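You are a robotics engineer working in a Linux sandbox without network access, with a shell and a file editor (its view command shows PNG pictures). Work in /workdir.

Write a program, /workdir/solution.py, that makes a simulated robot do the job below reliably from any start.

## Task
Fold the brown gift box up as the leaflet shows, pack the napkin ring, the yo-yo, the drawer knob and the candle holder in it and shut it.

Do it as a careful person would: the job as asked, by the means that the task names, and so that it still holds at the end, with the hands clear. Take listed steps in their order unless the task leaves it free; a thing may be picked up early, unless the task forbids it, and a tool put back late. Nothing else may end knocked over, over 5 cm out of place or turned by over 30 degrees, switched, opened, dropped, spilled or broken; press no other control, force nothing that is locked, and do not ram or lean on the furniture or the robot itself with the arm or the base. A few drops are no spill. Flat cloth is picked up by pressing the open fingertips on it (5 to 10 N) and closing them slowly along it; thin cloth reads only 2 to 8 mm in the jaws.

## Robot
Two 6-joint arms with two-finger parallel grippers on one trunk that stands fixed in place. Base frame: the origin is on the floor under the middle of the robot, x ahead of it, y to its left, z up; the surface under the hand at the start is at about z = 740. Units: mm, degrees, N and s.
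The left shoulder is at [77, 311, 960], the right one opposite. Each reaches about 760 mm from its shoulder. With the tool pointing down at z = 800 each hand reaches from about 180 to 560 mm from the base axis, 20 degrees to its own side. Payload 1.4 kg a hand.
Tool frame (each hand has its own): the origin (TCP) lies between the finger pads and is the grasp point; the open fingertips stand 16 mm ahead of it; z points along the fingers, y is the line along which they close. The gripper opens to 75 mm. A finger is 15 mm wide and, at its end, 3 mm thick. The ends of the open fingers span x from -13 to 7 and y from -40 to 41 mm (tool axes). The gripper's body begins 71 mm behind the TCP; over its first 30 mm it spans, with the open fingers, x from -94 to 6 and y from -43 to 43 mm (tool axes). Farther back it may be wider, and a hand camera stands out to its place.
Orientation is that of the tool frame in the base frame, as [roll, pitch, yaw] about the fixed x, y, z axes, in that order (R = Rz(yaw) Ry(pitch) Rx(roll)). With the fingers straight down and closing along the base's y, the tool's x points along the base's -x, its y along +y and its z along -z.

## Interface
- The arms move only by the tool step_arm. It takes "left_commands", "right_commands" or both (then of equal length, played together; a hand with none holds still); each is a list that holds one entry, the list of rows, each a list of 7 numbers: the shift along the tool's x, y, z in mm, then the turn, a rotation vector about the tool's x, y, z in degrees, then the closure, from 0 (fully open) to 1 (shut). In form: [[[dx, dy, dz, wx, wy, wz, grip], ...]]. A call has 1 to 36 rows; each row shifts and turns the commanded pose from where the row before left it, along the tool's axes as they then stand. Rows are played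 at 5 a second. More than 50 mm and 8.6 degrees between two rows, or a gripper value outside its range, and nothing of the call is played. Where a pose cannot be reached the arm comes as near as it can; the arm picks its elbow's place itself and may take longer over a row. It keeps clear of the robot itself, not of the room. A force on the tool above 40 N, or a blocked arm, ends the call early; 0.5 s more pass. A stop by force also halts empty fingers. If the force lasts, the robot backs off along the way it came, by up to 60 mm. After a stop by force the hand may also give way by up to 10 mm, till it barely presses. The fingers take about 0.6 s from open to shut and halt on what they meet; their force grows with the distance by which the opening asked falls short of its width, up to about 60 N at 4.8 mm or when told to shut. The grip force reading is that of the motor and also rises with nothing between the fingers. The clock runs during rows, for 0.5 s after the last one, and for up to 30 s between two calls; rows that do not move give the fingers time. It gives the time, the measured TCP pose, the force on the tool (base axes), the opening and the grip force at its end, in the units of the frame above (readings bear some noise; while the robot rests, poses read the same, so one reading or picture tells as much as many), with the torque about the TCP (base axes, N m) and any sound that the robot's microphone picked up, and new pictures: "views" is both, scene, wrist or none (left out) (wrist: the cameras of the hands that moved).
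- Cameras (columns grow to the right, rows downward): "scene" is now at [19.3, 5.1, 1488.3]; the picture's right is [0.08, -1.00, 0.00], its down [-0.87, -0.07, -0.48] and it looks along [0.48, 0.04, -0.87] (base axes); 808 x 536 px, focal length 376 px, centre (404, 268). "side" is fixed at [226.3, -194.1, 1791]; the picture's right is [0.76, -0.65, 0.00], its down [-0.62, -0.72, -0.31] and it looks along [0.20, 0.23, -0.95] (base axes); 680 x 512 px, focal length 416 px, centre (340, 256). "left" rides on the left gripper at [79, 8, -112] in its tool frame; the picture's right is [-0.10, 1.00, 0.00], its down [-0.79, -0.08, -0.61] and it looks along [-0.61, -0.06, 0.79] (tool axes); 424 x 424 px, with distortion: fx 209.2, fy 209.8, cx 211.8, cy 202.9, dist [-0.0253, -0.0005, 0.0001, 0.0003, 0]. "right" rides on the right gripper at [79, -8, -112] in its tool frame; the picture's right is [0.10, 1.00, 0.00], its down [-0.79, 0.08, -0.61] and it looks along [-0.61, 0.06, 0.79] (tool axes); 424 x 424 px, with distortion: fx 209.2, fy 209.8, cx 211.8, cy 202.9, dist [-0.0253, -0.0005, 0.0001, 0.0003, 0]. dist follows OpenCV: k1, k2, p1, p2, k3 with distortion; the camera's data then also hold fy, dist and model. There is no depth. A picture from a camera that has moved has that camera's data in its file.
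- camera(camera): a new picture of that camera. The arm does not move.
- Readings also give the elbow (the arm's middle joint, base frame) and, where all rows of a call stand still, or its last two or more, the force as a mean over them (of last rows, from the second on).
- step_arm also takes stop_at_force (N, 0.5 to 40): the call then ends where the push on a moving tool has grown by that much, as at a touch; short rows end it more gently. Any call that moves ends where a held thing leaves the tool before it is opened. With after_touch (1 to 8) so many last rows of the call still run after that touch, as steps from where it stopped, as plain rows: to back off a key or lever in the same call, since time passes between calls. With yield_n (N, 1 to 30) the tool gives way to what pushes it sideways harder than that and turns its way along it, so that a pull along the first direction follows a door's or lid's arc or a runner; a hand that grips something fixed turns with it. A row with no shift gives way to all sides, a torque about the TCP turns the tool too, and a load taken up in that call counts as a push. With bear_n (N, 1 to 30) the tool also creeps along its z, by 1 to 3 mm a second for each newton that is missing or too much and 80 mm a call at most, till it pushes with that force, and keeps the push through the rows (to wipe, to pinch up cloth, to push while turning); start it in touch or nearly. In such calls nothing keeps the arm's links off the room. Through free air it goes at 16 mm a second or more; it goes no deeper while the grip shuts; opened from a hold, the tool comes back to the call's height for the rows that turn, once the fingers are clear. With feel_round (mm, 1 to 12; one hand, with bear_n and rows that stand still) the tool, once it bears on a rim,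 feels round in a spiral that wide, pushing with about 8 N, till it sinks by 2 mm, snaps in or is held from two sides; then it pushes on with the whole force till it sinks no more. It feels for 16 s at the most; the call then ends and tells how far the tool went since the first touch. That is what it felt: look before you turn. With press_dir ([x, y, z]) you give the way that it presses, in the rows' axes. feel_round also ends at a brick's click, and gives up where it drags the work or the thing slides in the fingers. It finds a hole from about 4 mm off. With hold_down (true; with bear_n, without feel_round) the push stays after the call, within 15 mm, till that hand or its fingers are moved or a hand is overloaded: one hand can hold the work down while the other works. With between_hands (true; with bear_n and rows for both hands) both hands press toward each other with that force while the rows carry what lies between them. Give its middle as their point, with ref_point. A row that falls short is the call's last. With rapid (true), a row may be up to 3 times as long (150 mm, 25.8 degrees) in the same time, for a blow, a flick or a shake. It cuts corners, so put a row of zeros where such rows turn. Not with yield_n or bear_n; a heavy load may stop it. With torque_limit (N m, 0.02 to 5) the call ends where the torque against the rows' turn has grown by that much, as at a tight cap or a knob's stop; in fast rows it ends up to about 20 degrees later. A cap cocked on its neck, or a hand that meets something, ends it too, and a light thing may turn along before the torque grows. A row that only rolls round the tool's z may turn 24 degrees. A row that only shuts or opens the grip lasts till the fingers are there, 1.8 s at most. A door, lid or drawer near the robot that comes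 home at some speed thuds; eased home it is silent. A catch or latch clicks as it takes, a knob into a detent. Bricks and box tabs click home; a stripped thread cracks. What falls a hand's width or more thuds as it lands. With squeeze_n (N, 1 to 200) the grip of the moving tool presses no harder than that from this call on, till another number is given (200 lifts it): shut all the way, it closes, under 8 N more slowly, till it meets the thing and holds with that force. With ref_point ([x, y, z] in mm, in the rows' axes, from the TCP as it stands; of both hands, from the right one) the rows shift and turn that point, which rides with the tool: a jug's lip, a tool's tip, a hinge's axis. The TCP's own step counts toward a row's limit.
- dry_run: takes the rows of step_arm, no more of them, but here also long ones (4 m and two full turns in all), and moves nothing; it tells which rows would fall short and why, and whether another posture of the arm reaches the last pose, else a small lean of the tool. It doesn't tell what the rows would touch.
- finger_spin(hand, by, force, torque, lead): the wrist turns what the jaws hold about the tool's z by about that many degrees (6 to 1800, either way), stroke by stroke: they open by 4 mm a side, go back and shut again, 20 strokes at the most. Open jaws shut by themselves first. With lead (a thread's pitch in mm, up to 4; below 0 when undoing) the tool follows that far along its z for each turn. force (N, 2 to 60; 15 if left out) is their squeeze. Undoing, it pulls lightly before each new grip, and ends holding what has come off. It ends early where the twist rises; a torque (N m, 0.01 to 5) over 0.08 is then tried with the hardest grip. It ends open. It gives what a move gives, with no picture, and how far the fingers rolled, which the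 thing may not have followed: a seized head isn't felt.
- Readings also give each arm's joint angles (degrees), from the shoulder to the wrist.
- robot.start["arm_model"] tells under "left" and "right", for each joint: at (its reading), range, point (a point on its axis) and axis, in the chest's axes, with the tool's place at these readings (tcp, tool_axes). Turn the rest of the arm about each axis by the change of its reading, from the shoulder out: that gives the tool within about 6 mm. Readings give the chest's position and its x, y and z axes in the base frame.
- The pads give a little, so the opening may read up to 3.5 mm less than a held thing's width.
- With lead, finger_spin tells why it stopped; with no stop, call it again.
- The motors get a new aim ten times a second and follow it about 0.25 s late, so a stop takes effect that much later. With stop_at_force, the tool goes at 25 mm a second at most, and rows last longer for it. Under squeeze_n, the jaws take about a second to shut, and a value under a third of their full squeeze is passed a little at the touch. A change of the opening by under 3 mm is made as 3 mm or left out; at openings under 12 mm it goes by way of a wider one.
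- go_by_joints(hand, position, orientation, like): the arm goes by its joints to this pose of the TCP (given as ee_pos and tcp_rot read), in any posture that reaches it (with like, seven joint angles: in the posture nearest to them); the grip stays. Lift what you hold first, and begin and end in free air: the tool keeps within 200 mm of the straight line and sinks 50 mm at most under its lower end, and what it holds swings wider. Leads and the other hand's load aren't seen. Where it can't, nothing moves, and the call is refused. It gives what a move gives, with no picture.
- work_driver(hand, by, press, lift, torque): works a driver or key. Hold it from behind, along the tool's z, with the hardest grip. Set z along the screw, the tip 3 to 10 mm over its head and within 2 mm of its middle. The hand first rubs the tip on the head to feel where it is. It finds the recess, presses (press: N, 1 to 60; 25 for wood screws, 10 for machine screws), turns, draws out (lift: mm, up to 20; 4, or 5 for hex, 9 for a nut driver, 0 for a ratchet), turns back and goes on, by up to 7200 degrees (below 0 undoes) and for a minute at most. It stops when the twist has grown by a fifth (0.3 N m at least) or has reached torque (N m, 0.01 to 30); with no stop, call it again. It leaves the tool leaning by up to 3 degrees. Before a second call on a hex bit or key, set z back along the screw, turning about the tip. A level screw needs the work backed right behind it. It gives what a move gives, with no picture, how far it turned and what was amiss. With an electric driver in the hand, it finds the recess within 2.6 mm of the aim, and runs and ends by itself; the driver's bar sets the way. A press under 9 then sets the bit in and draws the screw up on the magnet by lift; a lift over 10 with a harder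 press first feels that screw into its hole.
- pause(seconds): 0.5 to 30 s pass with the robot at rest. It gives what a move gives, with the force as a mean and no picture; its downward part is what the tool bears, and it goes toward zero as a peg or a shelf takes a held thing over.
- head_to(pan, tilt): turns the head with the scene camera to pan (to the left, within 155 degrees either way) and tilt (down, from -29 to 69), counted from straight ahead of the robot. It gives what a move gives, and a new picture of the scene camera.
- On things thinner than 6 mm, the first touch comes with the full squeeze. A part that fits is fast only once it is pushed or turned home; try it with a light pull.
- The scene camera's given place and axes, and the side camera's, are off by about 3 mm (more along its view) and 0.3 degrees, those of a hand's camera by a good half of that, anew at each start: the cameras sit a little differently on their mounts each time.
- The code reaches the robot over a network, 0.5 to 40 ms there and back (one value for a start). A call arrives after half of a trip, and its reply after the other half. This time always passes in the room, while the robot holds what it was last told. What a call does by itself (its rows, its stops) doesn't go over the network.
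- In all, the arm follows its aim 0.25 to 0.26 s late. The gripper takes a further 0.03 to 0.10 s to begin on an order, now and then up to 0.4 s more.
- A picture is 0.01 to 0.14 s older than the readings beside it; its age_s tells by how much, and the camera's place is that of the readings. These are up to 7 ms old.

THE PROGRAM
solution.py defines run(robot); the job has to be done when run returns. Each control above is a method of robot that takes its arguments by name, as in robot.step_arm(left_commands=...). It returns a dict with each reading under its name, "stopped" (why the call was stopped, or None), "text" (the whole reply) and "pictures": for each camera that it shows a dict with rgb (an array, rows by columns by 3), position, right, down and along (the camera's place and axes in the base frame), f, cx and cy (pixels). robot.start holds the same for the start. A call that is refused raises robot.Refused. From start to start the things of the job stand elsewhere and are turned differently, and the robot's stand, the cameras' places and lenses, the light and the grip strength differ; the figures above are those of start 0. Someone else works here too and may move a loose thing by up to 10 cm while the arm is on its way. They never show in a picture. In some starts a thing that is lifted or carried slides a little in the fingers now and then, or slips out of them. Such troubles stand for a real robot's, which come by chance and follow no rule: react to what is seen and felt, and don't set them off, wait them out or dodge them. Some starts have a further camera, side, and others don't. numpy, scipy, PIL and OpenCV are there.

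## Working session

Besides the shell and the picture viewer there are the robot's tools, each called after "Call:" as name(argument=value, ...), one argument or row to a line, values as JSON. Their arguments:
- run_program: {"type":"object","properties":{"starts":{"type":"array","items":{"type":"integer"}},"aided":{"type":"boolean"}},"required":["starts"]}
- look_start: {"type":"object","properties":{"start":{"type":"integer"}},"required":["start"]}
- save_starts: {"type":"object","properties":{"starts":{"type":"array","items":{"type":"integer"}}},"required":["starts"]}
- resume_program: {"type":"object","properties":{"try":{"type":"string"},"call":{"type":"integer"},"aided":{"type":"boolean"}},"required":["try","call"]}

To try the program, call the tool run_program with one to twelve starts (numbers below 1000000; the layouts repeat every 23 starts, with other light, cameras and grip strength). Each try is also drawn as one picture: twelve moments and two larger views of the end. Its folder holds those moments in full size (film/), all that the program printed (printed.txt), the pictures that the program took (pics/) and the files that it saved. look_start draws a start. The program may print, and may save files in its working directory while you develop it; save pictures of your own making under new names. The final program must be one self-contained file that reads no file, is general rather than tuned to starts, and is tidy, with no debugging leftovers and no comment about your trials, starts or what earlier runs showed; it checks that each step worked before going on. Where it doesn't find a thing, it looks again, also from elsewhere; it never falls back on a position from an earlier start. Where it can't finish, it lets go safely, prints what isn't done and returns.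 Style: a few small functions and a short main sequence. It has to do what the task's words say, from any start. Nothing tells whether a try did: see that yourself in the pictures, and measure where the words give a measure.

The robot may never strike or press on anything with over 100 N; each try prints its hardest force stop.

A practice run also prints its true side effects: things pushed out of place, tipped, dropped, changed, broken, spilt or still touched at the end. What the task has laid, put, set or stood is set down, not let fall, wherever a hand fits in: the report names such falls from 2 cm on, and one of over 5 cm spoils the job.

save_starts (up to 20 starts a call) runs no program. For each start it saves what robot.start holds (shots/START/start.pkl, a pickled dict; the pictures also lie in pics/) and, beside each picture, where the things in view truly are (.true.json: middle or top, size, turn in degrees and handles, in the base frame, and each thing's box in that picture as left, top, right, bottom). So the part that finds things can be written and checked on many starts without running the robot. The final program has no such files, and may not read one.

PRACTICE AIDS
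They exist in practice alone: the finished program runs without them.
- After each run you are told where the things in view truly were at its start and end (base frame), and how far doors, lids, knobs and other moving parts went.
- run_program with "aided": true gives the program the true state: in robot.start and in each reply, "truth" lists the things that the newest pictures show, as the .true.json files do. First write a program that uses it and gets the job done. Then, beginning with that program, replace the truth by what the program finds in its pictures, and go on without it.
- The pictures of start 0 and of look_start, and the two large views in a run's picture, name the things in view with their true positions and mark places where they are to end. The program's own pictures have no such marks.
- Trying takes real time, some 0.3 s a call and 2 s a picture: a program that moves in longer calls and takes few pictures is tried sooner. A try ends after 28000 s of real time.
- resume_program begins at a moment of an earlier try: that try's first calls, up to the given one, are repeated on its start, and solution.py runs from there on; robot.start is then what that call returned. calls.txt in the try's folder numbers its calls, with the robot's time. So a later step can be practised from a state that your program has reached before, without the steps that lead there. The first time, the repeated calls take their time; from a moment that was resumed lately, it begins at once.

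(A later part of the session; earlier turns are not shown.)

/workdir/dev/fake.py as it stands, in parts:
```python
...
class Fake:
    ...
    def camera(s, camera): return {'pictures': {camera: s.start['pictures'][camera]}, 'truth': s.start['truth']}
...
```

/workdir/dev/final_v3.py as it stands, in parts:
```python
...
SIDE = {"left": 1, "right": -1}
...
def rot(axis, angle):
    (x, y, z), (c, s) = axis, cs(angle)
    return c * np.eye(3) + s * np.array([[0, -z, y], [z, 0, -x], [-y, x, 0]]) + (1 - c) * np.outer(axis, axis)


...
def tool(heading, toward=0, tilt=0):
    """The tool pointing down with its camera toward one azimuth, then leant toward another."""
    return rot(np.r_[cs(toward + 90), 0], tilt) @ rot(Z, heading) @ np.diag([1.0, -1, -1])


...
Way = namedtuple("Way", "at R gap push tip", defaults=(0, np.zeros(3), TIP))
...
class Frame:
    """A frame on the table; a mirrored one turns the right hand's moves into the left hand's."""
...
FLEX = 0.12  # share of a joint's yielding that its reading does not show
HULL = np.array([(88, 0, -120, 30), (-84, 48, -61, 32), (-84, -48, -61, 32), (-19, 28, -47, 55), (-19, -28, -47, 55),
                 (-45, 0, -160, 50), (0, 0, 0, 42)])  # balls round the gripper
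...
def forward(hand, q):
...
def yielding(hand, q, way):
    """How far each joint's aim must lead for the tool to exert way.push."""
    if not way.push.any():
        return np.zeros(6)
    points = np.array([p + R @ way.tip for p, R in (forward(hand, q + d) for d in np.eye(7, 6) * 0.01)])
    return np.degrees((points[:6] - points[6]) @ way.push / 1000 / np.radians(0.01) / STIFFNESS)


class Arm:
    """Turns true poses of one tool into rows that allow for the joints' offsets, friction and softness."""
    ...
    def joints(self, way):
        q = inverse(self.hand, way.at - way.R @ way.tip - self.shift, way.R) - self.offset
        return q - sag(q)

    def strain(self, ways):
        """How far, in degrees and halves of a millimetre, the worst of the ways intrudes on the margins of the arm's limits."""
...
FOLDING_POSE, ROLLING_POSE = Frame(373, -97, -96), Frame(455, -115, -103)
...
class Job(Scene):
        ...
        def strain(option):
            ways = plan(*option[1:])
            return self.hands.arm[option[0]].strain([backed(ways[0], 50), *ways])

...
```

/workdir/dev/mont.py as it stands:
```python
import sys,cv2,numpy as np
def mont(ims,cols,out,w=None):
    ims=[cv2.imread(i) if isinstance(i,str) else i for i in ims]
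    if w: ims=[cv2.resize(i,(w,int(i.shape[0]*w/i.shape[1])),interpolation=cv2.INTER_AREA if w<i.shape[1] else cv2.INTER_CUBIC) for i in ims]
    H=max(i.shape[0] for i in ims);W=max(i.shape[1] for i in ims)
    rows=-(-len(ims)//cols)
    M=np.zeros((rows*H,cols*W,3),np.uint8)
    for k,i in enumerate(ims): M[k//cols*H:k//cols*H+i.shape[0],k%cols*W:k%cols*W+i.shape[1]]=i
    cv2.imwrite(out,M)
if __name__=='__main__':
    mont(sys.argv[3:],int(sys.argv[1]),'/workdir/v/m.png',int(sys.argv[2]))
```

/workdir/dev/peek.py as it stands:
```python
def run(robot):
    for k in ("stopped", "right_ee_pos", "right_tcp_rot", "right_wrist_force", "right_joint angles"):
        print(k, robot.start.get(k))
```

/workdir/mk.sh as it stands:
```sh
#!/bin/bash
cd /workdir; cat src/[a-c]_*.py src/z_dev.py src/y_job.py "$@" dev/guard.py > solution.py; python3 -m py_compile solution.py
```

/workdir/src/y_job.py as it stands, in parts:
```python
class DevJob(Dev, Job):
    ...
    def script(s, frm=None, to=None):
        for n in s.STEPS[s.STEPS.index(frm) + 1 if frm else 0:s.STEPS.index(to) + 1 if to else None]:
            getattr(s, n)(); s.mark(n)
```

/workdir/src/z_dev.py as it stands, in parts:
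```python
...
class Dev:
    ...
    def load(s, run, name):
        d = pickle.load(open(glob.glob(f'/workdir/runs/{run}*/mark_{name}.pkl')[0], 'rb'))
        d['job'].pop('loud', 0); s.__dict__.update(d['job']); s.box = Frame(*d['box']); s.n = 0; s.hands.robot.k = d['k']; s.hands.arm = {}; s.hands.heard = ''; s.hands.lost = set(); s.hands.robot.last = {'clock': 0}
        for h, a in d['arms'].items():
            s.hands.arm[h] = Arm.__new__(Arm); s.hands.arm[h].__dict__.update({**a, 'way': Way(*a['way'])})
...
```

```bash
cd /workdir; tail -32 runs/139_start128/calls.txt | tr '\n' ';'; echo; python3 - <<'EOF'
import glob
d='runs/139_start124'
L=[l.split() for l in open(d+'/calls.txt')]
print([(int(l[0]),round(float(l[1])),l[3][:4]) for l in L if l[3]!='step_arm' and float(l[1])>560])
import os
print(sorted(os.listdir(d+'/film')))
fs=sorted(glob.glob(d+'/pics/*_scene.png'), key=lambda f:int(f.split('/')[-1].split('_')[0]))
print([f.split('/')[-1] for f in fs[-10:]])
import cv2,sys,numpy as np
sys.path.insert(0,'dev')
from mont import mont
ims=[]
for f in fs[-9:]:
    im=cv2.imread(f)[120:380,240:560]; im=cv2.resize(im,None,fx=1.5,fy=1.5,interpolation=cv2.INTER_CUBIC); cv2.putText(im,f.split('/')[-1][:3],(3,16),0,.6,(0,0,255),2); ims.append(im)
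mont(ims,3,'v/m.png')
EOF
```

```text
74 114.0 s step_arm;75 115.1 s step_arm;76 117.8 s step_arm;77 119.0 s step_arm;78 122.5 s step_arm;79 123.6 s step_arm;80 124.9 s step_arm;81 126.1 s step_arm;82 127.6 s step_arm;83 128.7 s step_arm;84 129.8 s step_arm;85 131.8 s step_arm;86 133.5 s step_arm;87 134.8 s step_arm;88 136.9 s step_arm;89 136.9 s camera;90 141.7 s step_arm;91 143.2 s step_arm;92 144.3 s step_arm;93 147.2 s step_arm;94 149.0 s step_arm;95 150.5 s step_arm;96 151.6 s step_arm;97 154.6 s step_arm;98 155.7 s step_arm;99 162.3 s step_arm;100 165.0 s step_arm;101 165.8 s step_arm;102 167.0 s step_arm;103 167.7 s step_arm;104 168.5 s step_arm;105 169.2 s step_arm;
[(301, 582, 'came'), (343, 671, 'came'), (354, 695, 'came'), (393, 758, 'came'), (440, 828, 'came'), (479, 891, 'came'), (491, 920, 'came'), (521, 971, 'came'), (525, 976, 'came'), (542, 1004, 'came'), (546, 1009, 'came'), (563, 1038, 'came'), (567, 1042, 'came'), (584, 1073, 'came'), (588, 1078, 'came'), (605, 1109, 'came'), (663, 1214, 'came'), (674, 1239, 'came'), (727, 1322, 'came'), (740, 1358, 'came'), (741, 1360, 'head'), (742, 1360, 'came'), (743, 1362, 'head'), (744, 1362, 'came'), (745, 1364, 'head')]
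['00_0s.png', '01_75s.png', '02_146s.png', '03_312s.png', '04_495s.png', '05_653s.png', '06_828s.png', '07_1004s.png', '08_1170s.png', '09_1322s.png', '10_1360s.png', '11_1364s.png']
['652_scene.png', '711_scene.png', '722_scene.png', '776_scene.png', '789_scene.png', '790_scene.png', '791_scene.png', '792_scene.png', '793_scene.png', '794_scene.png']
```

View /workdir/v/m.png

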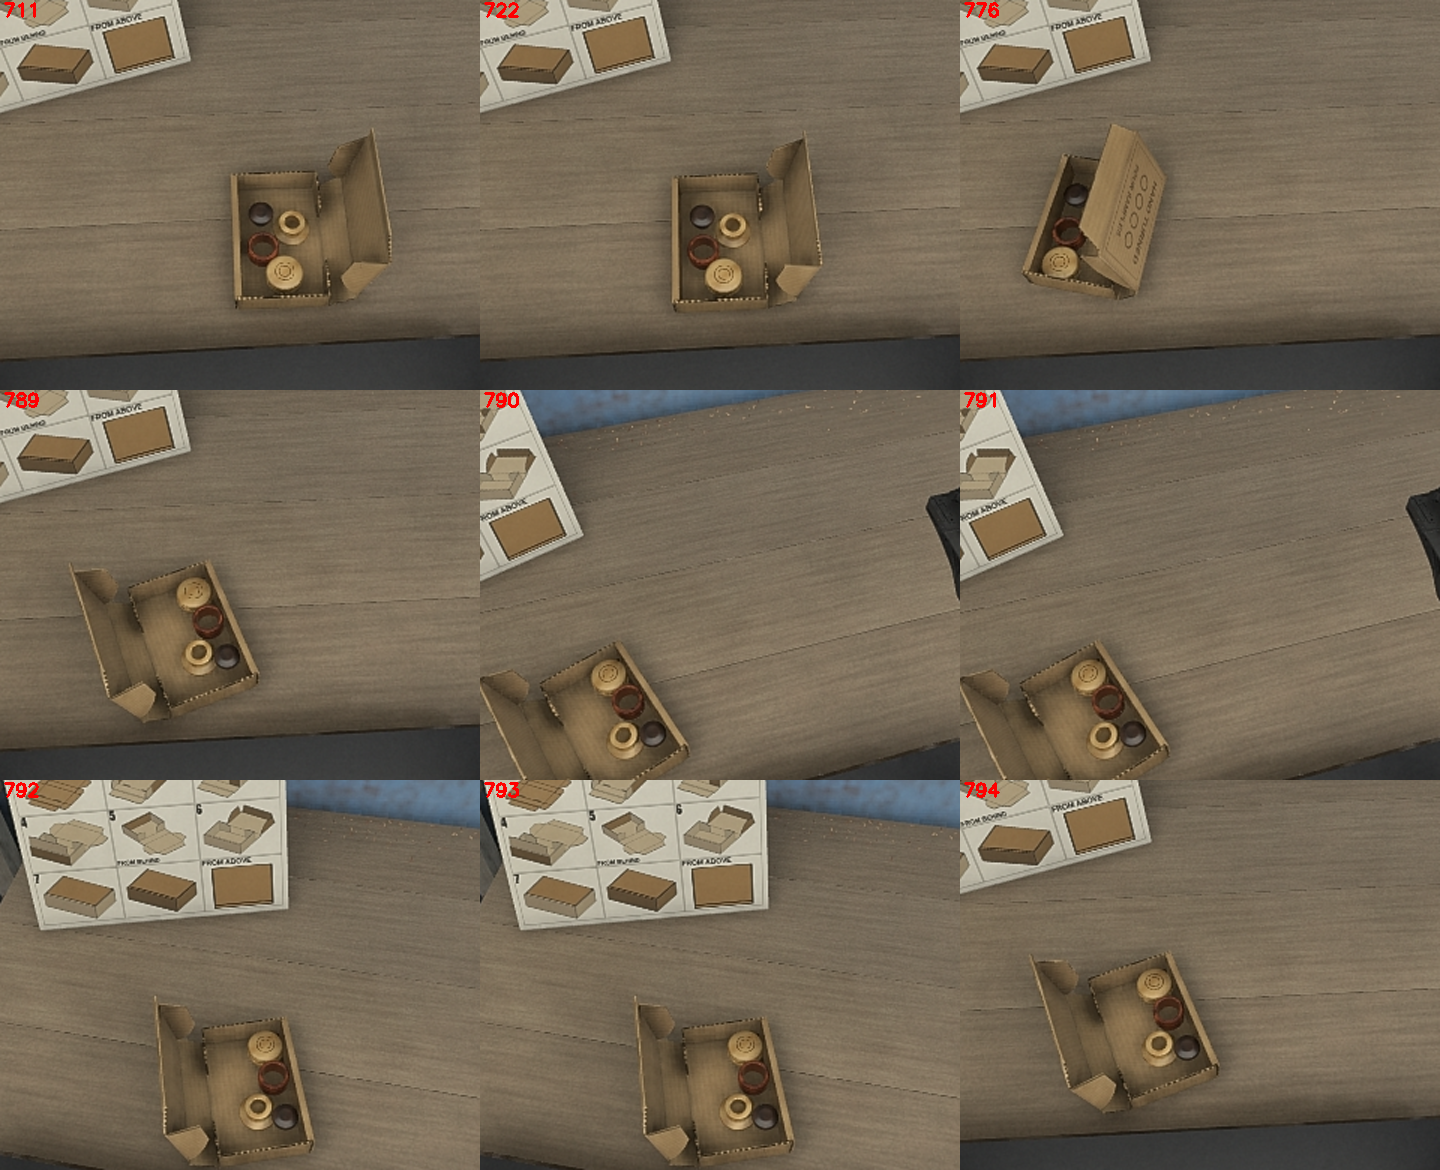

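```bash
cd /workdir && cat > dev/f8.py <<'EOF'
def run(robot):
    j = DevJob(robot); j.loud = ('shut', 'slide'); j.film = {'raise_lid': ('scene',), 'tuck_flap': ('scene', 'right'), 'raise_lid_again': ('scene',)}
    j.script()
EOF
./mk.sh dev/f8.py; cat dev/peek.py >/dev/null
```

```text
(no output)
```

Call:
run_program(
  starts=[124,128],
  aided=true,
)

```text
start 124: the program ran to its end; ended at 1215 s after 676 calls; force stops 0; side effects: none; picture: runs/140_start124/film.png
truly, at the start (base frame, mm): brown gift box middle [408.0, -135.0, 741.0], turned -64.0 degrees; napkin ring middle [454.0, 169.0, 754.0], turned 12.0 degrees; brown gift box inside top [409.0, -134.0, 743.0], turned -64.0 degrees; yo-yo middle [358.0, 172.0, 754.0], turned 93.0 degrees; drawer knob middle [327.0, -356.0, 753.0], turned -112.0 degrees; candle holder middle [425.0, -428.0, 753.0], turned -164.0 degrees; brown gift box left front ear middle [280.0, -70.0, 741.0], turned to -0.0 degrees (shut 90.0, open 0.0); brown gift box left side middle [358.0, -32.0, 741.0], turned to 0.0 degrees (shut 90.0, open 0.0); brown gift box inner wall middle [286.0, -194.0, 741.0], turned to 0.0 degrees (shut 90.0, open 0.0); brown gift box left back ear middle [433.0, 4.0, 741.0], turned to 0.0 degrees (shut 90.0, open 0.0); brown gift box wall top middle [309.0, -183.0, 741.0], turned to -0.0 degrees (shut 90.0, open 0.0); brown gift box right front ear middle [379.0, -276.0, 741.0], turned to -0.0 degrees (shut 90.0, open 0.0); brown gift box front wall middle [332.0, -172.0, 741.0], turned to -0.0 degrees (shut 90.0, open 0.0); brown gift box right side middle [457.0, -238.0, 741.0], turned to 0.0 degrees (shut 90.0, open 0.0); brown gift box back wall middle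 [484.0, -98.0, 741.0], turned to -0.0 degrees (shut 90.0, open 0.0); brown gift box left lid wing middle [512.0, 30.0, 741.0], turned to 0.0 degrees (shut 90.0, open 0.0)
truly, at the end (base frame, mm): brown gift box middle [333.0, -14.0, 741.0], turned 179.0 degrees; napkin ring middle [320.0, 5.0, 757.0], turned -44.0 degrees; brown gift box inside top [333.0, -16.0, 743.0], turned 179.0 degrees; yo-yo middle [281.0, -22.0, 757.0], turned 142.0 degrees; drawer knob middle [376.0, 4.0, 756.0], turned -174.0 degrees; candle holder middle [350.0, -43.0, 756.0], turned 137.0 degrees; brown gift box back wall middle [332.0, -77.0, 764.0], turned to 87.4 degrees (shut 90.0, open 0.0); brown gift box right back ear middle [266.0, -72.0, 764.0], turned to 89.4 degrees (shut 90.0, open 0.0); brown gift box left back ear middle [398.0, -73.0, 764.0], turned to 89.4 degrees (shut 90.0, open 0.0); brown gift box wall top middle [334.0, 45.0, 786.0], turned to 91.2 degrees (shut 90.0, open 0.0); brown gift box front wall middle [334.0, 48.0, 764.0], turned to 89.4 degrees (shut 90.0, open 0.0); brown gift box right front ear middle [270.0, 45.0, 764.0], turned to 89.6 degrees (shut 90.0, open 0.0); brown gift box inner wall middle [333.0, 41.0, 764.0], turned to 87.9 degrees (shut 90.0, open 0.0); brown gift box lid flap middle [333.0, 36.0, 762.0], turned to 83.8 degrees (shut 90.0, open 0.0); brown gift box left front ear middle [397.0, 44.0, 764.0], turned to 89.6 degrees (shut 90.0, open 0.0); brown gift box lid middle [333.0, -21.0, 783.0], turned to 95.7 degrees (shut 90.0, open 0.0)
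truly, parts that move: brown gift box left front ear turns from 90 (shut) to 0 (open) degrees: -0 at the start, -18.1 to 164 on the way, 89.6 at the end; brown gift box left side turns from 90 (shut) to 0 (open) degrees: 0 at the start, -0.1 to 142.9 on the way, 89.2 at the end; brown gift box inner wall turns from 90 (shut) to 0 (open) degrees: 0 at the start, 0 to 107.6 on the way, 87.9 at the end; brown gift box left back ear turns from 90 (shut) to 0 (open) degrees: 0 at the start, -18.1 to 167.6 on the way, 89.4 at the end; brown gift box wall top turns from 90 (shut) to 0 (open) degrees: -0 at the start, -0 to 97 on the way, 91.2 at the end; brown gift box right front ear turns from 90 (shut) to 0 (open) degrees: -0 at the start, -5.9 to 162.7 on the way, 89.6 at the end; brown gift box front wall turns from 90 (shut) to 0 (open) degrees: -0 at the start, -0 to 90.6 on the way, 89.4 at the end; brown gift box right side turns from 90 (shut) to 0 (open) degrees: 0 at the start, -0.1 to 137.4 on the way, 89.8 at the end
Trouble: a thing is no longer where it was

start 128: the program ran to its end; ended at 164 s after 102 calls; force stops 0; side effects: gift box right side is still touched; gift box left side is still touched; picture: runs/140_start128/film.png
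truly, at the start (base frame, mm): brown gift box middle [426.0, -241.0, 741.0], turned 86.0 degrees; napkin ring middle [550.0, -31.0, 754.0], turned 88.0 degrees; brown gift box inside top [425.0, -241.0, 743.0], turned 86.0 degrees; yo-yo middle [536.0, 98.0, 754.0], turned 177.0 degrees; drawer knob middle [673.0, -316.0, 753.0], turned 163.0 degrees; candle holder middle [380.0, -447.0, 753.0], turned -84.0 degrees; brown gift box left back ear middle [334.0, -348.0, 741.0], turned to 0.0 degrees (shut 90.0, open 0.0); brown gift box back wall middle [342.0, -235.0, 741.0], turned to -0.0 degrees (shut 90.0, open 0.0); brown gift box left lid wing middle [253.0, -332.0, 741.0], turned to 0.0 degrees (shut 90.0, open 0.0); brown gift box lid middle [264.0, -229.0, 741.0], turned to -0.0 degrees (shut 90.0, open 0.0); brown gift box left side middle [418.0, -355.0, 741.0], turned to 0.0 degrees (shut 90.0, open 0.0); brown gift box lid flap middle [189.0, -223.0, 741.0], turned to -0.0 degrees (shut 90.0, open 0.0); brown gift box right back ear middle [352.0, -121.0, 741.0], turned to 0.0 degrees (shut 90.0, open 0.0); brown gift box right lid wing middle [269.0, -125.0, 741.0], turned to 0.0 degrees (shut 90.0, open 0.0); brown gift box left front ear middle [504.0, -361.0, 741.0], turned to -0.0 degrees (shut 90.0, open 0.0); brown gift box front wall middle [510.0, -247.0, 741.0], turned to -0.0 degrees (shut 90.0, open 0.0)
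truly, at the end (base frame, mm): brown gift box middle [379.0, -90.0, 741.0], turned 132.0 degrees; napkin ring middle [432.0, 286.0, 754.0], turned 119.0 degrees; brown gift box inside top [378.0, -92.0, 743.0], turned 132.0 degrees; yo-yo middle [352.0, 286.0, 754.0], turned -163.0 degrees; drawer knob middle [507.0, -472.0, 753.0], turned 145.0 degrees; candle holder middle [380.0, -447.0, 753.0], turned -84.0 degrees; brown gift box right side middle [304.0, -5.0, 741.0], turned to -0.1 degrees (shut 90.0, open 0.0); brown gift box left back ear middle [392.0, -231.0, 742.0], turned to 0.7 degrees (shut 90.0, open 0.0); brown gift box left side middle [455.0, -176.0, 741.0], turned to -0.0 degrees (shut 90.0, open 0.0); brown gift box right front ear middle [369.0, 52.0, 742.0], turned to 0.4 degrees (shut 90.0, open 0.0); brown gift box right back ear middle [241.0, -61.0, 742.0], turned to 1.2 degrees (shut 90.0, open 0.0); brown gift box left lid wing middle [324.0, -278.0, 742.0], turned to 0.1 degrees (shut 90.0, open 0.0); brown gift box back wall middle [316.0, -146.0, 741.0], turned to 0.0 degrees (shut 90.0, open 0.0); brown gift box left front ear middle [520.0, -118.0, 742.0], turned to 0.3 degrees (shut 90.0, open 0.0); brown gift box front wall middle [442.0, -35.0, 742.0], turned to 0.1 degrees (shut 90.0, open 0.0); brown gift box wall top middle [462.0, -17.0, 742.0], turned to 0.0 degrees (shut 90.0, open 0.0)
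truly, parts that move: brown gift box left back ear turns from 90 (shut) to 0 (open) degrees: 0 at the start, 0 to 0.7 on the way, 0.7 at the end; brown gift box back wall turns from 90 (shut) to 0 (open) degrees: -0 at the start, -0 to 0.1 on the way, 0 at the end; brown gift box left lid wing turns from 90 (shut) to 0 (open) degrees: 0 at the start, 0 to 0.1 on the way, 0.1 at the end; brown gift box lid turns from 90 (shut) to 0 (open) degrees: -0 at the start, -0 to -0 on the way, -0 at the end; brown gift box left side turns from 90 (shut) to 0 (open) degrees: 0 at the start, -0.1 to 0 on the way, -0 at the end; brown gift box lid flap turns from 90 (shut) to 0 (open) degrees: -0 at the start, -0 to -0 on the way, -0 at the end; brown gift box right back ear turns from 90 (shut) to 0 (open) degrees: 0 at the start, 0 to 1.2 on the way, 1.2 at the end; brown gift box right lid wing turns from 90 (shut) to 0 (open) degrees: 0 at the start, 0 to 0 on the way, 0 at the end
Trouble: an arm was stopped
```

```bash
cd /workdir && sed -n '/MARK pack_things/,$p' runs/140_start124/log.txt | cut -c1-200 | head -70; echo; grep -n -E "slide|STOP|TROUBLE|TEXT|FAILED" runs/140_start128/log.txt | cut -c1-330 | head -40
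```

```text
MARK pack_things call 609
1110s c609 shut
   steer 5 l e [-0. -0. -6.] push [-3. -0. -3.]
1124 l bear<shut [-21. -53.  47.] e [-3.  1. -3.] F [ 0.  0. 17.] w0.0 
1133 r nudge_back_ears<raise_lid [-53.  85.  29.] e [ 3.  1. -4.] F [-3. -2. -1.] w0.0 
1143 r nudge_back_ears<raise_lid [58. 86. 30.] e [ 2.  2. -3.] F [-1. -2. -1.] w0.0 
1154 r raise_lid<shut [ 18. 227.   9.] e [ 3.  1. -3.] F [-4.  3. -2.] w0.0 
   #54 F=50 FW=90 IW=90 LFE=90 LS=89 RFE=90 RS=89 RW=103 WT=89
1161 r raise_lid<shut [ 14.  45. 112.] e [-1.  1. -2.] F [3. 3. 1.] w0.0 
   #55 BW=91 F=50 FW=90 IW=90 LFE=90 LW=103 LID=14 RFE=90 RW=103 WT=89
1165 r raise_lid<shut [14. 12. 78.] e [-1. -2. -1.] F [3. 3. 2.] w0.0 
   #56 BW=91 F=50 FW=90 IW=90 LFE=90 LID=61 RBE=91 RFE=90 RW=103 WT=89
1168 r tuck_flap<shut [12. 14. 78.] e [-3. -0. -2.] F [2. 3. 0.] w71.0 
   #57 BW=90 F=49 FW=90 IW=89 LFE=90 LW=103 LID=59 RFE=90 RW=103 WT=90
   #58 BW=90 F=49 FW=90 IW=89 LFE=90 LW=103 LID=59 RFE=90 RW=103 WT=90
1172 r tuck_flap<shut [11.  9. 78.] e [-4. -4. -2.] F [2. 1. 2.] w61.3 
   #59 F=69 FW=90 IW=89 LFE=90 LW=103 LID=71 RFE=90 RS=89 RW=103 WT=90
   #60 F=69 FW=90 IW=89 LFE=90 LW=103 LID=71 RFE=90 RS=89 RW=103 WT=90
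   steer 16 r e [-4. -5. -2.] push [ 2.  7. -0.]
1193 r tuck_flap<shut [16. 13. 52.] e [ 1.  9. -7.] F [-3. -3.  1.] w74.0 
   #61 BW=87 F=87 FW=89 IW=88 LFE=90 LID=92 RFE=90 RS=89 RW=102 WT=91
   #62 BW=87 F=87 FW=89 IW=88 LFE=90 LID=92 RFE=90 RS=89 RW=102 WT=91
1196 l shut<act [-20. -95.  58.] e [-2.  0. -0.] F [-0.  1. -2.] w0.0 
   steer 8 r e [-1. -3.  2.] push [ 2.  2. -2.]
   #63 [334. -14. 179.] (-0.3 0.1 0.3) BW=88/87 LID=102/96 F=49/84 []
MARK shut_lid call 676

22:134s c89 slide
25:153 l slide<act [106. -38.   4.] e [-5. -3.  1.] F [-4. -6. 10.] w0.0 
26:153 r slide<act [-103.   45.    3.] e [-2.  6.  0.] F [-10.   2.  17.] w0.0 
27:   TEXT ['slide', 'act'] ["left hand out of reach, approached as far as the arm can: row 30 (row 30: the arm would meet the robot's body; short by 4.0 mm and 0.0 degrees)"]
28:159 l slide<act [239. 119.  -3.] e [ 4.  2. -6.] F [-1. -5. 11.] w0.0 STOP
29:159 r slide<act [38.  9.  2.] e [-2.  1. -1.] F [-6.  4. 12.] w0.0 STOP
30:   TROUBLE an arm was stopped
31:   TEXT ['let_go', 'recover'] ["left hand out of reach, approached as far as the arm can: row 10 (row 10: the arm would meet the robot's body; short by 13.0 mm and 1.0 degrees)"]
32:162 l let_go<recover [236. 123.   3.] e [-28.  -7. -37.] F [-3. -3.  8.] w14.4 STOP
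33:   TEXT ['let_go', 'recover'] ["left hand out of reach, approached as far as the arm can: row 1 (row 1: the arm would meet the robot's body; short by 6.0 mm and 1.0 degrees)"]
34:163 l let_go<recover [236. 123.   3.] e [-26. -10. -42.] F [-4. -3.  8.] w14.4 STOP
35:   TEXT ['let_go', 'recover'] ["left hand out of reach, approached as far as the arm can: row 1 (row 1: the arm would meet the robot's body; short by 7.0 mm and 1.0 degrees)"]
36:164 l let_go<recover [220. 124.  19.] e [-41.  -9. -26.] F [-5. -1. 12.] w68.6 STOP
37:FAILED the hands cannot get clear ['script', 'lay_out', 'bring', 'attempt', 'attempt']
```

```bash
cd /workdir && sed -n 1,24p runs/140_start128/log.txt | cut -c1-160; ls runs/140_start128/film; python3 - <<'EOF'
import cv2
im=cv2.imread('runs/140_start128/film.png'); print(im.shape)
h=im.shape[0]
cv2.imwrite('v/m.png',im[int(h*0.55):])
EOF
grep -h "robot's body" runs/*/log.txt | cut -c1-200 | sort | uniq -c | sort -rn | head -20
```

```text
   #0 [ 425. -238.   86.] bias (-0.8 2.6 -0.3) [DK NR Y CH]
   #5 [ 425. -239.   86.] (0.1 -0.2 -0.0) [DK NR Y CH]
   #10 [ 425. -239.   86.] (0.1 -0.1 -0.0) [DK NR Y CH]
   calib l [161, 134, 155, 115] [-0.1, -0.1, 0.0, -3.3, -1.1, -2.8] [-4.  0.  0.]
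   calib r [176, 136, 91, 117] [2.9, -1.7, 0.7, -1.6, 1.3, 0.1] [1. 1. 0.]
34s c24 clear_away drawer knob
   picked r [ 670. -289.] true [ 673. -316.] tilt 40 w34
   hover error r [ 1.  4. -5.]
   hover error r [ 0.  3. -7.]
   #12 [ 425. -238.   86.] (0.0 0.0 0.0) [DK NR Y CH]
67s c45 clear_away napkin ring
   picked l [550. -26.] true [550. -31.] tilt 30 w43
   hover error l [-1.  6. -2.]
   hover error l [-0.  5. -2.]
   #14 [ 425. -238.   86.] (0.1 0.0 0.0) [DK Y NR CH]
101s c67 clear_away yo-yo
   hover error l [ 0.  3. -5.]
   hover error l [-0.  5. -6.]
   picked l [536. 104.] true [536.  98.] tilt 20 w50
   hover error l [ 1.  6. -3.]
   #16 [ 425. -238.   86.] (-0.1 -0.0 0.0) [DK NR Y CH]
134s c89 slide
   height l 0.7
   height r -2.5
00_0s.png
01_11s.png
02_20s.png
03_34s.png
04_53s.png
05_67s.png
06_77s.png
07_93s.png
08_107s.png
09_129s.png
10_144s.png
11_164s.png
(1000, 1280, 3)
      3    TEXT ["left hand out of reach, approached as far as the arm can: row 1 (row 1: the arm would meet the robot's body; short by 8.0 mm and 1.0 degrees)"]
      3    TEXT ["left hand out of reach, approached as far as the arm can: row 1 (row 1: the arm would meet the robot's body; short by 11.0 mm and 1.0 degrees)"]
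      2    TEXT ['let_go', 'recover'] ["right hand out of reach, approached as far as the arm can: row 1 (row 1: the arm would meet the robot's body; short by 11.0 mm and 2.0 degrees)"]
      1 {'stopped': None, 'text': "right hand would fall short: row 1 (row 1: the arm would meet the robot's body; short by 51.0 mm and 0.0 degrees; no clear posture reaches the last pose from here)", 'right 
      1    TEXT ['slide', 'act'] ["left hand out of reach, approached as far as the arm can: row 30 (row 30: the arm would meet the robot's body; short by 4.0 mm and 0.0 degrees)"]
      1    TEXT ['let_go', 'recover'] ["right hand out of reach, approached as far as the arm can: row 1 (row 1: the arm would meet the robot's body; short by 4.0 mm and 1.0 degrees)"]
      1    TEXT ['let_go', 'recover'] ["right hand out of reach, approached as far as the arm can: row 1 (row 1: the arm would meet the robot's body; short by 10.0 mm and 2.0 degrees)"]
      1    TEXT ['let_go', 'recover'] ["left hand out of reach, approached as far as the arm can: row 10 (row 10: the arm would meet the robot's body; short by 13.0 mm and 1.0 degrees)"]
      1    TEXT ['let_go', 'recover'] ["left hand out of reach, approached as far as the arm can: row 1 (row 1: the arm would meet the robot's body; short by 7.0 mm and 1.0 degrees)"]
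      1    TEXT ['let_go', 'recover'] ["left hand out of reach, approached as far as the arm can: row 1 (row 1: the arm would meet the robot's body; short by 6.0 mm and 1.0 degrees)"]
      1    TEXT ['hover', 'hover'] ["right hand out of reach, approached as far as the arm can: row 5 (row 5: the arm would meet the robot's body; short by 6.0 mm and 0.0 degrees)"]
      1    TEXT ['hover', 'hover'] ["right hand out of reach, approached as far as the arm can: row 4 (row 4: the arm would meet the robot's body; short by 10.0 mm and 0.0 degrees)"]
      1    TEXT ['hover', 'hover'] ["right hand out of reach, approached as far as the arm can: row 1 (row 1: the arm would meet the robot's body; short by 10.0 mm and 2.0 degrees)"]
      1    TEXT ['hover', 'hover'] ["left hand out of reach, approached as far as the arm can: row 3 (row 3: the arm would meet the robot's body; short by 7.0 mm and 0.0 degrees)"]
      1    TEXT ['hover', 'hover'] ["left hand out of reach, approached as far as the arm can: row 1 (row 1: the arm would meet the robot's body; short by 3.0 mm and 0.0 degrees)"]
      1    TEXT ["right hand out of reach, approached as far as the arm can: row 1 (row 1: the arm would meet the robot's body; short by 7.0 mm and 0.0 degrees)"]
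      1    TEXT ["left hand out of reach, approached as far as the arm can: row 9 (row 9: the arm would meet the robot's body; short by 15.0 mm and 0.0 degrees)"]
      1    TEXT ["left hand out of reach, approached as far as the arm can: row 9 (row 9: the arm would meet the robot's body; short by 13.0 mm and 0.0 degrees)"]
      1    TEXT ["left hand out of reach, approached as far as the arm can: row 13 (row 13: the arm would meet the robot's body; short by 7.0 mm and 0.0 degrees)"]
      1    TEXT ["left hand out of reach, approached as far as the arm can: row 13 (row 13: the arm would meet the robot's body; short by 6.0 mm and 0.0 degrees)"]
```

View /workdir/v/m.png

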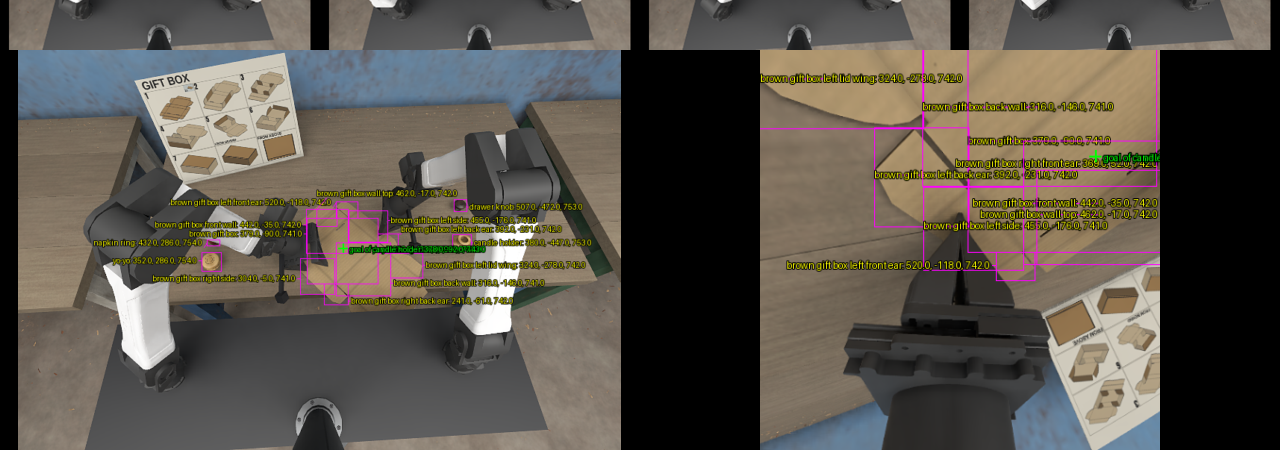

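```bash
cd /workdir && cat > /tmp/t.py <<'EOF'
import sys,pickle,numpy as np
sys.path.insert(0,'/workdir')
import importlib.util
sp=importlib.util.spec_from_file_location('S','/workdir/dev/final_v3.py'); S=importlib.util.module_from_spec(sp); sp.loader.exec_module(S)
globals().update(S.__dict__)
np.set_printoptions(precision=0,suppress=True,linewidth=200)
d=pickle.load(open('/workdir/runs/140_start128/mark_c89.pkl','rb'))
box=Frame(*d['box']); goal=FOLDING_POSE
start, shift = box.origin, goal.origin - box.origin
turn = np.clip((goal.yaw - box.yaw + 135) % 360 - 135, -50, 50)
for hand,s in SIDE.items():
    arm=Arm.__new__(Arm); arm.__dict__.update(d['arms'][hand])
    points = [start + u * shift + rot(Z, (u - 0.5) * turn) @ (0, 112 * s, 3) for u in np.linspace(0, 1, 31)]
    opts=[(aside,tilt) for aside in (0, 60, 120) for tilt in (20, 32, 45)]
    st=[arm.strain([Way(p, tool(180 - s * a, 110 * s, t)) for p in points[::10]]) for a,t in opts]
    print(hand, points[0], points[-1], dict(zip(opts,np.round(st,1).tolist())))
    a,t=opts[int(np.argmin(st))]; R=tool(180 - s * a, 110 * s, t)
    b,c=points[-2:]
    for w in (Way(c,R), Way(c, R, 0, 6.5 * (c - b) / np.linalg.norm(c - b) - 10 * Z)):
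        q=arm.joints(w); q2=q+(1+FLEX)*yielding(hand,q,w)
        p,Rr=forward(hand,q2); print(q2, p, arm.strain([w])); print(p+HULL[:,:3]@Rr.T)
EOF
python3 /tmp/t.py; cat dev/f6.py | head -30; grep -rn -B1 -A1 "robot's body" runs/*/log.txt | grep -v let_go | cut -c1-220 | grep -v "TEXT" | head -40
```

```text
left [ 472. -137.  743.] [326.   5. 743.] {(0, 20): 18.6, (0, 32): 0.0, (0, 45): 0.0, (60, 20): 18.6, (60, 32): 0.0, (60, 45): 0.0, (120, 20): 11.0, (120, 32): 0.0, (120, 45): 0.0}
[ 36.  34. 125.  -3.  74.  43.] [322.  16. 756.] 0
[[215.  64. 849.]
 [394.  95. 799.]
 [395.  10. 844.]
 [333.  65. 787.]
 [333.  15. 813.]
 [340.  95. 902.]
 [322.  16. 756.]]
[ 36.  38. 129.   5.  76.  41.] [259.  68. 714.] 8.96268399203258
[[175.  96. 833.]
 [341. 136. 755.]
 [348.  44. 782.]
 [277. 109. 751.]
 [281.  55. 766.]
 [308. 115. 866.]
 [259.  68. 714.]]
right [ 378. -340.  743.] [ 420. -199.  743.] {(0, 20): 0.0, (0, 32): 0.0, (0, 45): 0.0, (60, 20): 0.0, (60, 32): 0.0, (60, 45): 0.0, (120, 20): 24.7, (120, 32): 32.8, (120, 45): 43.4}
[  3.  40. 106.  26.  71.   7.] [ 418. -220.  756.] 0
[[ 318. -254.  861.]
 [ 497. -201.  837.]
 [ 493. -291.  804.]
 [ 433. -210.  811.]
 [ 431. -263.  792.]
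 [ 446. -276.  910.]
 [ 418. -220.  756.]]
[  5.  43. 107.  24.  69.   8.] [ 408. -204.  741.] 0
[[ 312. -244.  847.]
 [ 488. -186.  820.]
 [ 486. -275.  784.]
 [ 424. -196.  796.]
 [ 423. -248.  775.]
 [ 441. -265.  892.]
 [ 408. -204.  741.]]
def run(robot):
    j = DevJob(robot); H = j.hands; j.load('125_start100', 'c541'); H.quiet = False
    H.read(robot.camera(camera='scene')) if 0 else None
    r = robot.pause(seconds=0.5); H.read(r)
    arm = H.arm['right']; log(arm.offset, arm.shift)
    for a in H.arm.values(): a.restart(75)
    H.lost = {'left', 'right'}; H.clear()
    H.travel('right', grasp(np.array([255, -157, TABLE]), 75, tool(180, 180, -20), 75), 100)
    p0, R0 = forward('right', arm.aim); shown = 0
    def ok(way):
        nonlocal shown
        p1, R1 = forward('right', arm.joints(way))
        row = [*map(float, (p1 - p0) @ R0), *map(float, rotvec(R0.T @ R1)), 1 - way.gap / 75]
        t = robot.dry_run(right_commands=[[row]])['text']
        bad = 'short' in t and 'no row' not in t.lower()
        if shown < 3: log(t[:600]); shown += 1
        return t
    for x in (230, 183, 170):
        ok(grasp(np.array([x, -157, TABLE]), 22, tool(180, 180, -30), 75))
    j.picture('right'); j.picture('scene')
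runs/030_start3/log.txt-35-82 | l [-139.   -6.   78.] e[-1. -3. -2.] F[ 1. -0. -1.] w0
runs/030_start3/log.txt-37-85 | l [-123.  -99.   38.] e[-6. -7. 10.] F[-1.  1.  1.] w0
runs/030_start3/log.txt-38-STOP
runs/030_start3/log.txt-40-85 | l [-120.  -95.   39.] e[-36.  -3.  11.] F[-1.  0.  2.] w0
--
runs/030_start3/log.txt-42-   #8 BOX [389.0, -46.0, 741.0] -92.0 0 LS=74 RS=74
runs/030_start3/log.txt-44-86 | l [-116.  -94.   38.] e[-53. -23.  10.] F[0. 0. 1.] w0
--
runs/030_start3/log.txt-46-   #9 BOX [389.0, -46.0, 741.0] -92.0 0 LS=74 RS=74
runs/030_start3/log.txt-48-87 | l [-117.  -94.   38.] e[-56. -40.  10.] F[-0.  0.  2.] w0
--
runs/030_start3/log.txt-50-   #10 BOX [389.0, -46.0, 741.0] -92.0 0 LS=74 RS=74
runs/030_start3/log.txt-52-88 | l [-117.  -94.   38.] e[-47. -59.  10.] F[-1. -0.  2.] w0
--
runs/030_start3/log.txt-54-   #11 BOX [389.0, -46.0, 741.0] -92.0 0 LS=74 RS=74
runs/030_start3/log.txt-56-91 | l [-91. -79.  17.] e[-15.   9. -51.] F[ 0.  3. -2.] w0
--
runs/033_start3/log.txt-44-MARK sides call 51
runs/033_start3/log.txt-46-99 | l [-122. -100.   39.] e[-5. -8. 11.] F[0. 0. 2.] w0
runs/033_start3/log.txt-47-STOP
runs/033_start3/log.txt-49-100 | l [-118.  -95.   40.] e[-35.  -3.  12.] F[-1.  1.  1.] w0
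--
runs/033_start3/log.txt-51-   #10 BOX [389.0, -46.0, 741.0] -92.0 0 LBE=-7 LFE=-7 LS=78
runs/033_start3/log.txt-53-100 | l [-116.  -97.   40.] e[-53. -26.  12.] F[-1.  0.  1.] w0
--
runs/033_start3/log.txt-55-   #11 BOX [389.0, -46.0, 741.0] -92.0 0 LBE=-7 LFE=-7 LS=78
runs/033_start3/log.txt-57-101 | l [-117.  -97.   38.] e[-56. -44.  10.] F[-1. -0.  1.] w0
--
runs/033_start3/log.txt-59-   #12 BOX [389.0, -46.0, 741.0] -92.0 0 LBE=-7 LFE=-7 LS=78
runs/033_start3/log.txt-61-102 | l [-117.  -97.   38.] e[-48. -62.  10.] F[-1. -1.  1.] w0
--
runs/033_start3/log.txt-63-   #13 BOX [389.0, -46.0, 741.0] -92.0 0 LBE=-7 LFE=-7 LS=78
runs/033_start3/log.txt-65-105 | l [-91. -76.  19.] e[-16.  12. -49.] F[-0.  3. -1.] w0
--
runs/035_start3/log.txt:1:{'stopped': None, 'text': "right hand would fall short: row 1 (row 1: the arm would meet the robot's body; short by 51.0 mm and 0.0 degrees; no clear posture reaches the last pose from here)", '
runs/035_start3/log.txt-2-{'stopped': None, 'text': 'every row is in reach', 'every row is in reach': '', 'pictures': {}}
--
runs/056_start3/log.txt-5-   #0  [317.0, -45.0, 741.0] -94.0 0 FW=89 IW=98 LBE=85 LS=89 RBE=91 RS=90 WT=81
runs/056_start3/log.txt-7-517 r hover<hover [93. -3. 66.] e [ 2. -3.  5.] F [ 1. -1.  1.] w36.0 STOP
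--
```

```bash
cd /workdir && python3 - <<'EOF'
for d,a,b in (('runs/139_start124',605,728),('runs/140_start124',609,676)):
    L=[l.split() for l in open(d+'/calls.txt')]
    print(' '.join(f"{l[0]}:{float(l[1])-float(k[1]):.1f}{'c' if l[3]=='camera' else ''}" for k,l in zip(L,L[1:]) if a<int(l[0])<=b)); print()
EOF
cat > dev/peek.py <<'EOF'
def run(robot):
    for k in ("stopped", "right_ee_pos", "right_gripper_width", "right_wrist_force", "left_ee_pos", "left_wrist_force"):
        print(k, robot.start.get(k))
    for c in ("scene", "left", "right"):
        robot.camera(camera=c)
EOF
cp dev/peek.py solution.py; python3 - <<'EOF'
import cv2,numpy as np
a=cv2.imread('/workdir/runs/139_start124/film/08_1170s.png'); b=cv2.imread('/workdir/runs/139_start124/pics/652_scene.png'); print(a.shape,b.shape)
f=lambda im:cv2.resize(im[120:380,240:560],None,fx=2.2,fy=2.2,interpolation=cv2.INTER_CUBIC)
cv2.imwrite('/workdir/v/m.png',np.hstack([f(b),f(a)]))
EOF
```

```text
606:3.2 607:1.3 608:1.2 609:1.3 610:1.3 611:0.9 612:0.9 613:0.9 614:2.2 615:3.3 616:1.5 617:1.1 618:3.6 619:1.9 620:1.5 621:1.5 622:1.1 623:3.6 624:2.5 625:3.5 626:2.1 627:1.1 628:1.5 629:7.4 630:4.3 631:3.2 632:3.3 633:1.1 634:0.9 635:1.0 636:0.9 637:1.5 638:0.9 639:0.9 640:0.9 641:1.6 642:0.9 643:0.9 644:0.9 645:1.3 646:0.9 647:0.9 648:1.0 649:4.3 650:3.5 651:1.6 652:0.9 653:0.9 654:0.9 655:1.6 656:1.0 657:0.9 658:0.9 659:2.5 660:1.5 661:3.1 662:3.8 663:0.0c 664:4.3 665:1.1 666:1.1 667:1.8 668:1.1 669:1.9 670:4.3 671:3.7 672:1.3 673:4.0 674:0.0c 675:3.8 676:1.3 677:1.1 678:1.3 679:1.0 680:1.3 681:0.9 682:0.9 683:0.9 684:2.2 685:2.1 686:2.1 687:1.1 688:1.9 689:1.8 690:2.1 691:1.6 692:1.3 693:0.9 694:0.9 695:4.4 696:2.9 697:3.3 698:1.1 699:1.2 700:1.0 701:0.9 702:1.5 703:0.9 704:0.9 705:0.9 706:1.6 707:0.9 708:0.9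 709:0.9 710:1.3 711:0.9 712:0.9 713:1.0 714:3.9 715:3.5 716:1.5 717:0.9 718:1.0 719:0.9 720:1.5 721:1.1 722:0.9 723:1.9 724:1.5 725:3.2 726:3.5 727:0.0c 728:3.8

610:3.6 611:1.3 612:1.1 613:1.3 614:1.2 615:0.9 616:1.1 617:0.9 618:2.1 619:3.6 620:1.5 621:1.1 622:3.1 623:2.0 624:1.3 625:1.5 626:1.1 627:3.6 628:2.5 629:3.5 630:2.1 631:1.1 632:1.5 633:0.0c 634:7.4 635:0.0c 636:4.4 637:0.0c 638:3.2 639:0.0c 640:0.0c 641:3.4 642:0.0c 643:0.0c 644:1.2 645:0.9 646:0.9 647:0.9 648:1.5 649:0.9 650:1.0 651:0.9 652:1.5 653:1.0 654:0.9 655:1.0 656:1.3 657:0.9 658:0.9 659:0.9 660:4.4 661:0.0c 662:0.0c 663:3.6 664:1.5 665:0.9 666:0.9 667:0.9 668:1.6 669:0.9 670:0.9 671:0.9 672:2.1 673:1.5 674:3.2 675:3.5 676:0.0c

(400, 640, 3) (536, 808, 3)
```

View /workdir/v/m.png

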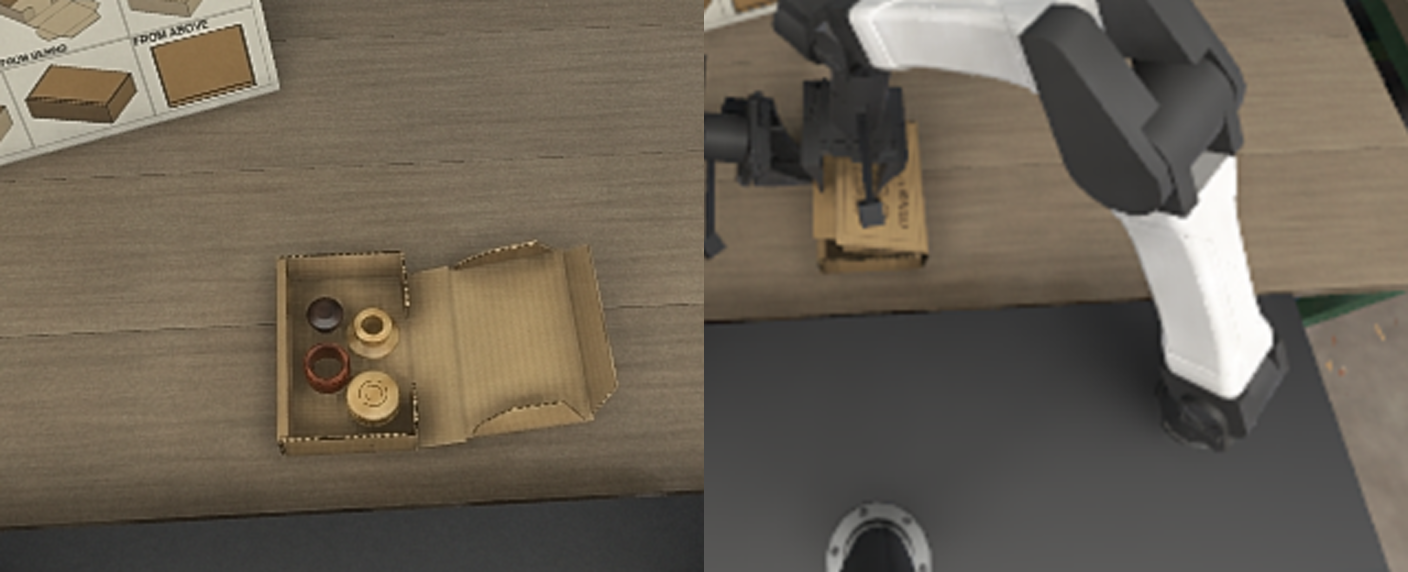

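Call:
resume_program(
  try="139_start124",
  call=631,
  aided=true,
)

```text
start 124: the program ran to its end; ended at 1167 s after 3 calls; force stops 0; side effects: gift box lid is still touched; gift box flap is still touched; gift box roll is still touched; picture: runs/141_start124/film.png
truly, at the start (base frame, mm): brown gift box middle [408.0, -135.0, 741.0], turned -64.0 degrees; napkin ring middle [454.0, 169.0, 754.0], turned 12.0 degrees; brown gift box inside top [409.0, -134.0, 743.0], turned -64.0 degrees; yo-yo middle [358.0, 172.0, 754.0], turned 93.0 degrees; drawer knob middle [327.0, -356.0, 753.0], turned -112.0 degrees; candle holder middle [425.0, -428.0, 753.0], turned -164.0 degrees; brown gift box left front ear middle [280.0, -70.0, 741.0], turned to -0.0 degrees (shut 90.0, open 0.0); brown gift box left side middle [358.0, -32.0, 741.0], turned to 0.0 degrees (shut 90.0, open 0.0); brown gift box inner wall middle [286.0, -194.0, 741.0], turned to 0.0 degrees (shut 90.0, open 0.0); brown gift box left back ear middle [433.0, 4.0, 741.0], turned to 0.0 degrees (shut 90.0, open 0.0); brown gift box wall top middle [309.0, -183.0, 741.0], turned to -0.0 degrees (shut 90.0, open 0.0); brown gift box right front ear middle [379.0, -276.0, 741.0], turned to -0.0 degrees (shut 90.0, open 0.0); brown gift box front wall middle [332.0, -172.0, 741.0], turned to -0.0 degrees (shut 90.0, open 0.0); brown gift box right side middle [457.0, -238.0, 741.0], turned to 0.0 degrees (shut 90.0, open 0.0); brown gift box back wall middle [484.0, -98.0, 741.0], turned to -0.0 degrees (shut 90.0, open 0.0); brown gift box left lid wing middle [512.0, 30.0, 741.0], turned to 0.0 degrees (shut 90.0, open 0.0)
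truly, at the end (base frame, mm): brown gift box middle [338.0, -7.0, 741.0], turned 180.0 degrees; napkin ring middle [325.0, 13.0, 757.0], turned -46.0 degrees; brown gift box inside top [338.0, -9.0, 743.0], turned 180.0 degrees; yo-yo middle [287.0, -13.0, 757.0], turned 135.0 degrees; drawer knob middle [379.0, 12.0, 756.0], turned -174.0 degrees; candle holder middle [360.0, -30.0, 756.0], turned 141.0 degrees; brown gift box wall top middle [338.0, 51.0, 787.0], turned to 88.0 degrees (shut 90.0, open 0.0); brown gift box front wall middle [338.0, 54.0, 764.0], turned to 90.5 degrees (shut 90.0, open 0.0); brown gift box inner wall middle [338.0, 47.0, 764.0], turned to 91.1 degrees (shut 90.0, open 0.0); brown gift box lid middle [338.0, -19.0, 815.0], turned to 59.3 degrees (shut 90.0, open 0.0); brown gift box lid flap middle [338.0, 47.0, 837.0], turned to 49.2 degrees (shut 90.0, open 0.0); brown gift box left front ear middle [401.0, 51.0, 764.0], turned to 90.5 degrees (shut 90.0, open 0.0); brown gift box right lid wing middle [254.0, -8.0, 802.0], turned to 100.4 degrees (shut 90.0, open 0.0); brown gift box right front ear middle [275.0, 51.0, 764.0], turned to 90.5 degrees (shut 90.0, open 0.0); brown gift box left lid wing middle [421.0, -9.0, 802.0], turned to 103.2 degrees (shut 90.0, open 0.0); brown gift box back wall middle [338.0, -68.0, 764.0], turned to 90.5 degrees (shut 90.0, open 0.0)
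truly, parts that move: brown gift box left front ear turns from 90 (shut) to 0 (open) degrees: -0 at the start, -18.6 to 160.5 on the way, 90.5 at the end; brown gift box left side turns from 90 (shut) to 0 (open) degrees: 0 at the start, -0.1 to 143 on the way, 89.1 at the end; brown gift box inner wall turns from 90 (shut) to 0 (open) degrees: 0 at the start, 0 to 108.5 on the way, 91.1 at the end; brown gift box left back ear turns from 90 (shut) to 0 (open) degrees: 0 at the start, -18.6 to 168 on the way, 89.1 at the end; brown gift box wall top turns from 90 (shut) to 0 (open) degrees: -0 at the start, -0.1 to 97.6 on the way, 88 at the end; brown gift box right front ear turns from 90 (shut) to 0 (open) degrees: -0 at the start, -7.8 to 161.3 on the way, 90.5 at the end; brown gift box front wall turns from 90 (shut) to 0 (open) degrees: -0 at the start, -0 to 90.6 on the way, 90.5 at the end; brown gift box right side turns from 90 (shut) to 0 (open) degrees: 0 at the start, -0.1 to 138.2 on the way, 89.1 at the end
stopped None
right_ee_pos [322.3, 12.0, 841.5]
right_gripper_width 71.3
right_wrist_force [-3.0, -3.1, 0.9]
left_ee_pos [351.7, 65.3, 795.6]
left_wrist_force [0.3, -0.9, 16.7]
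```

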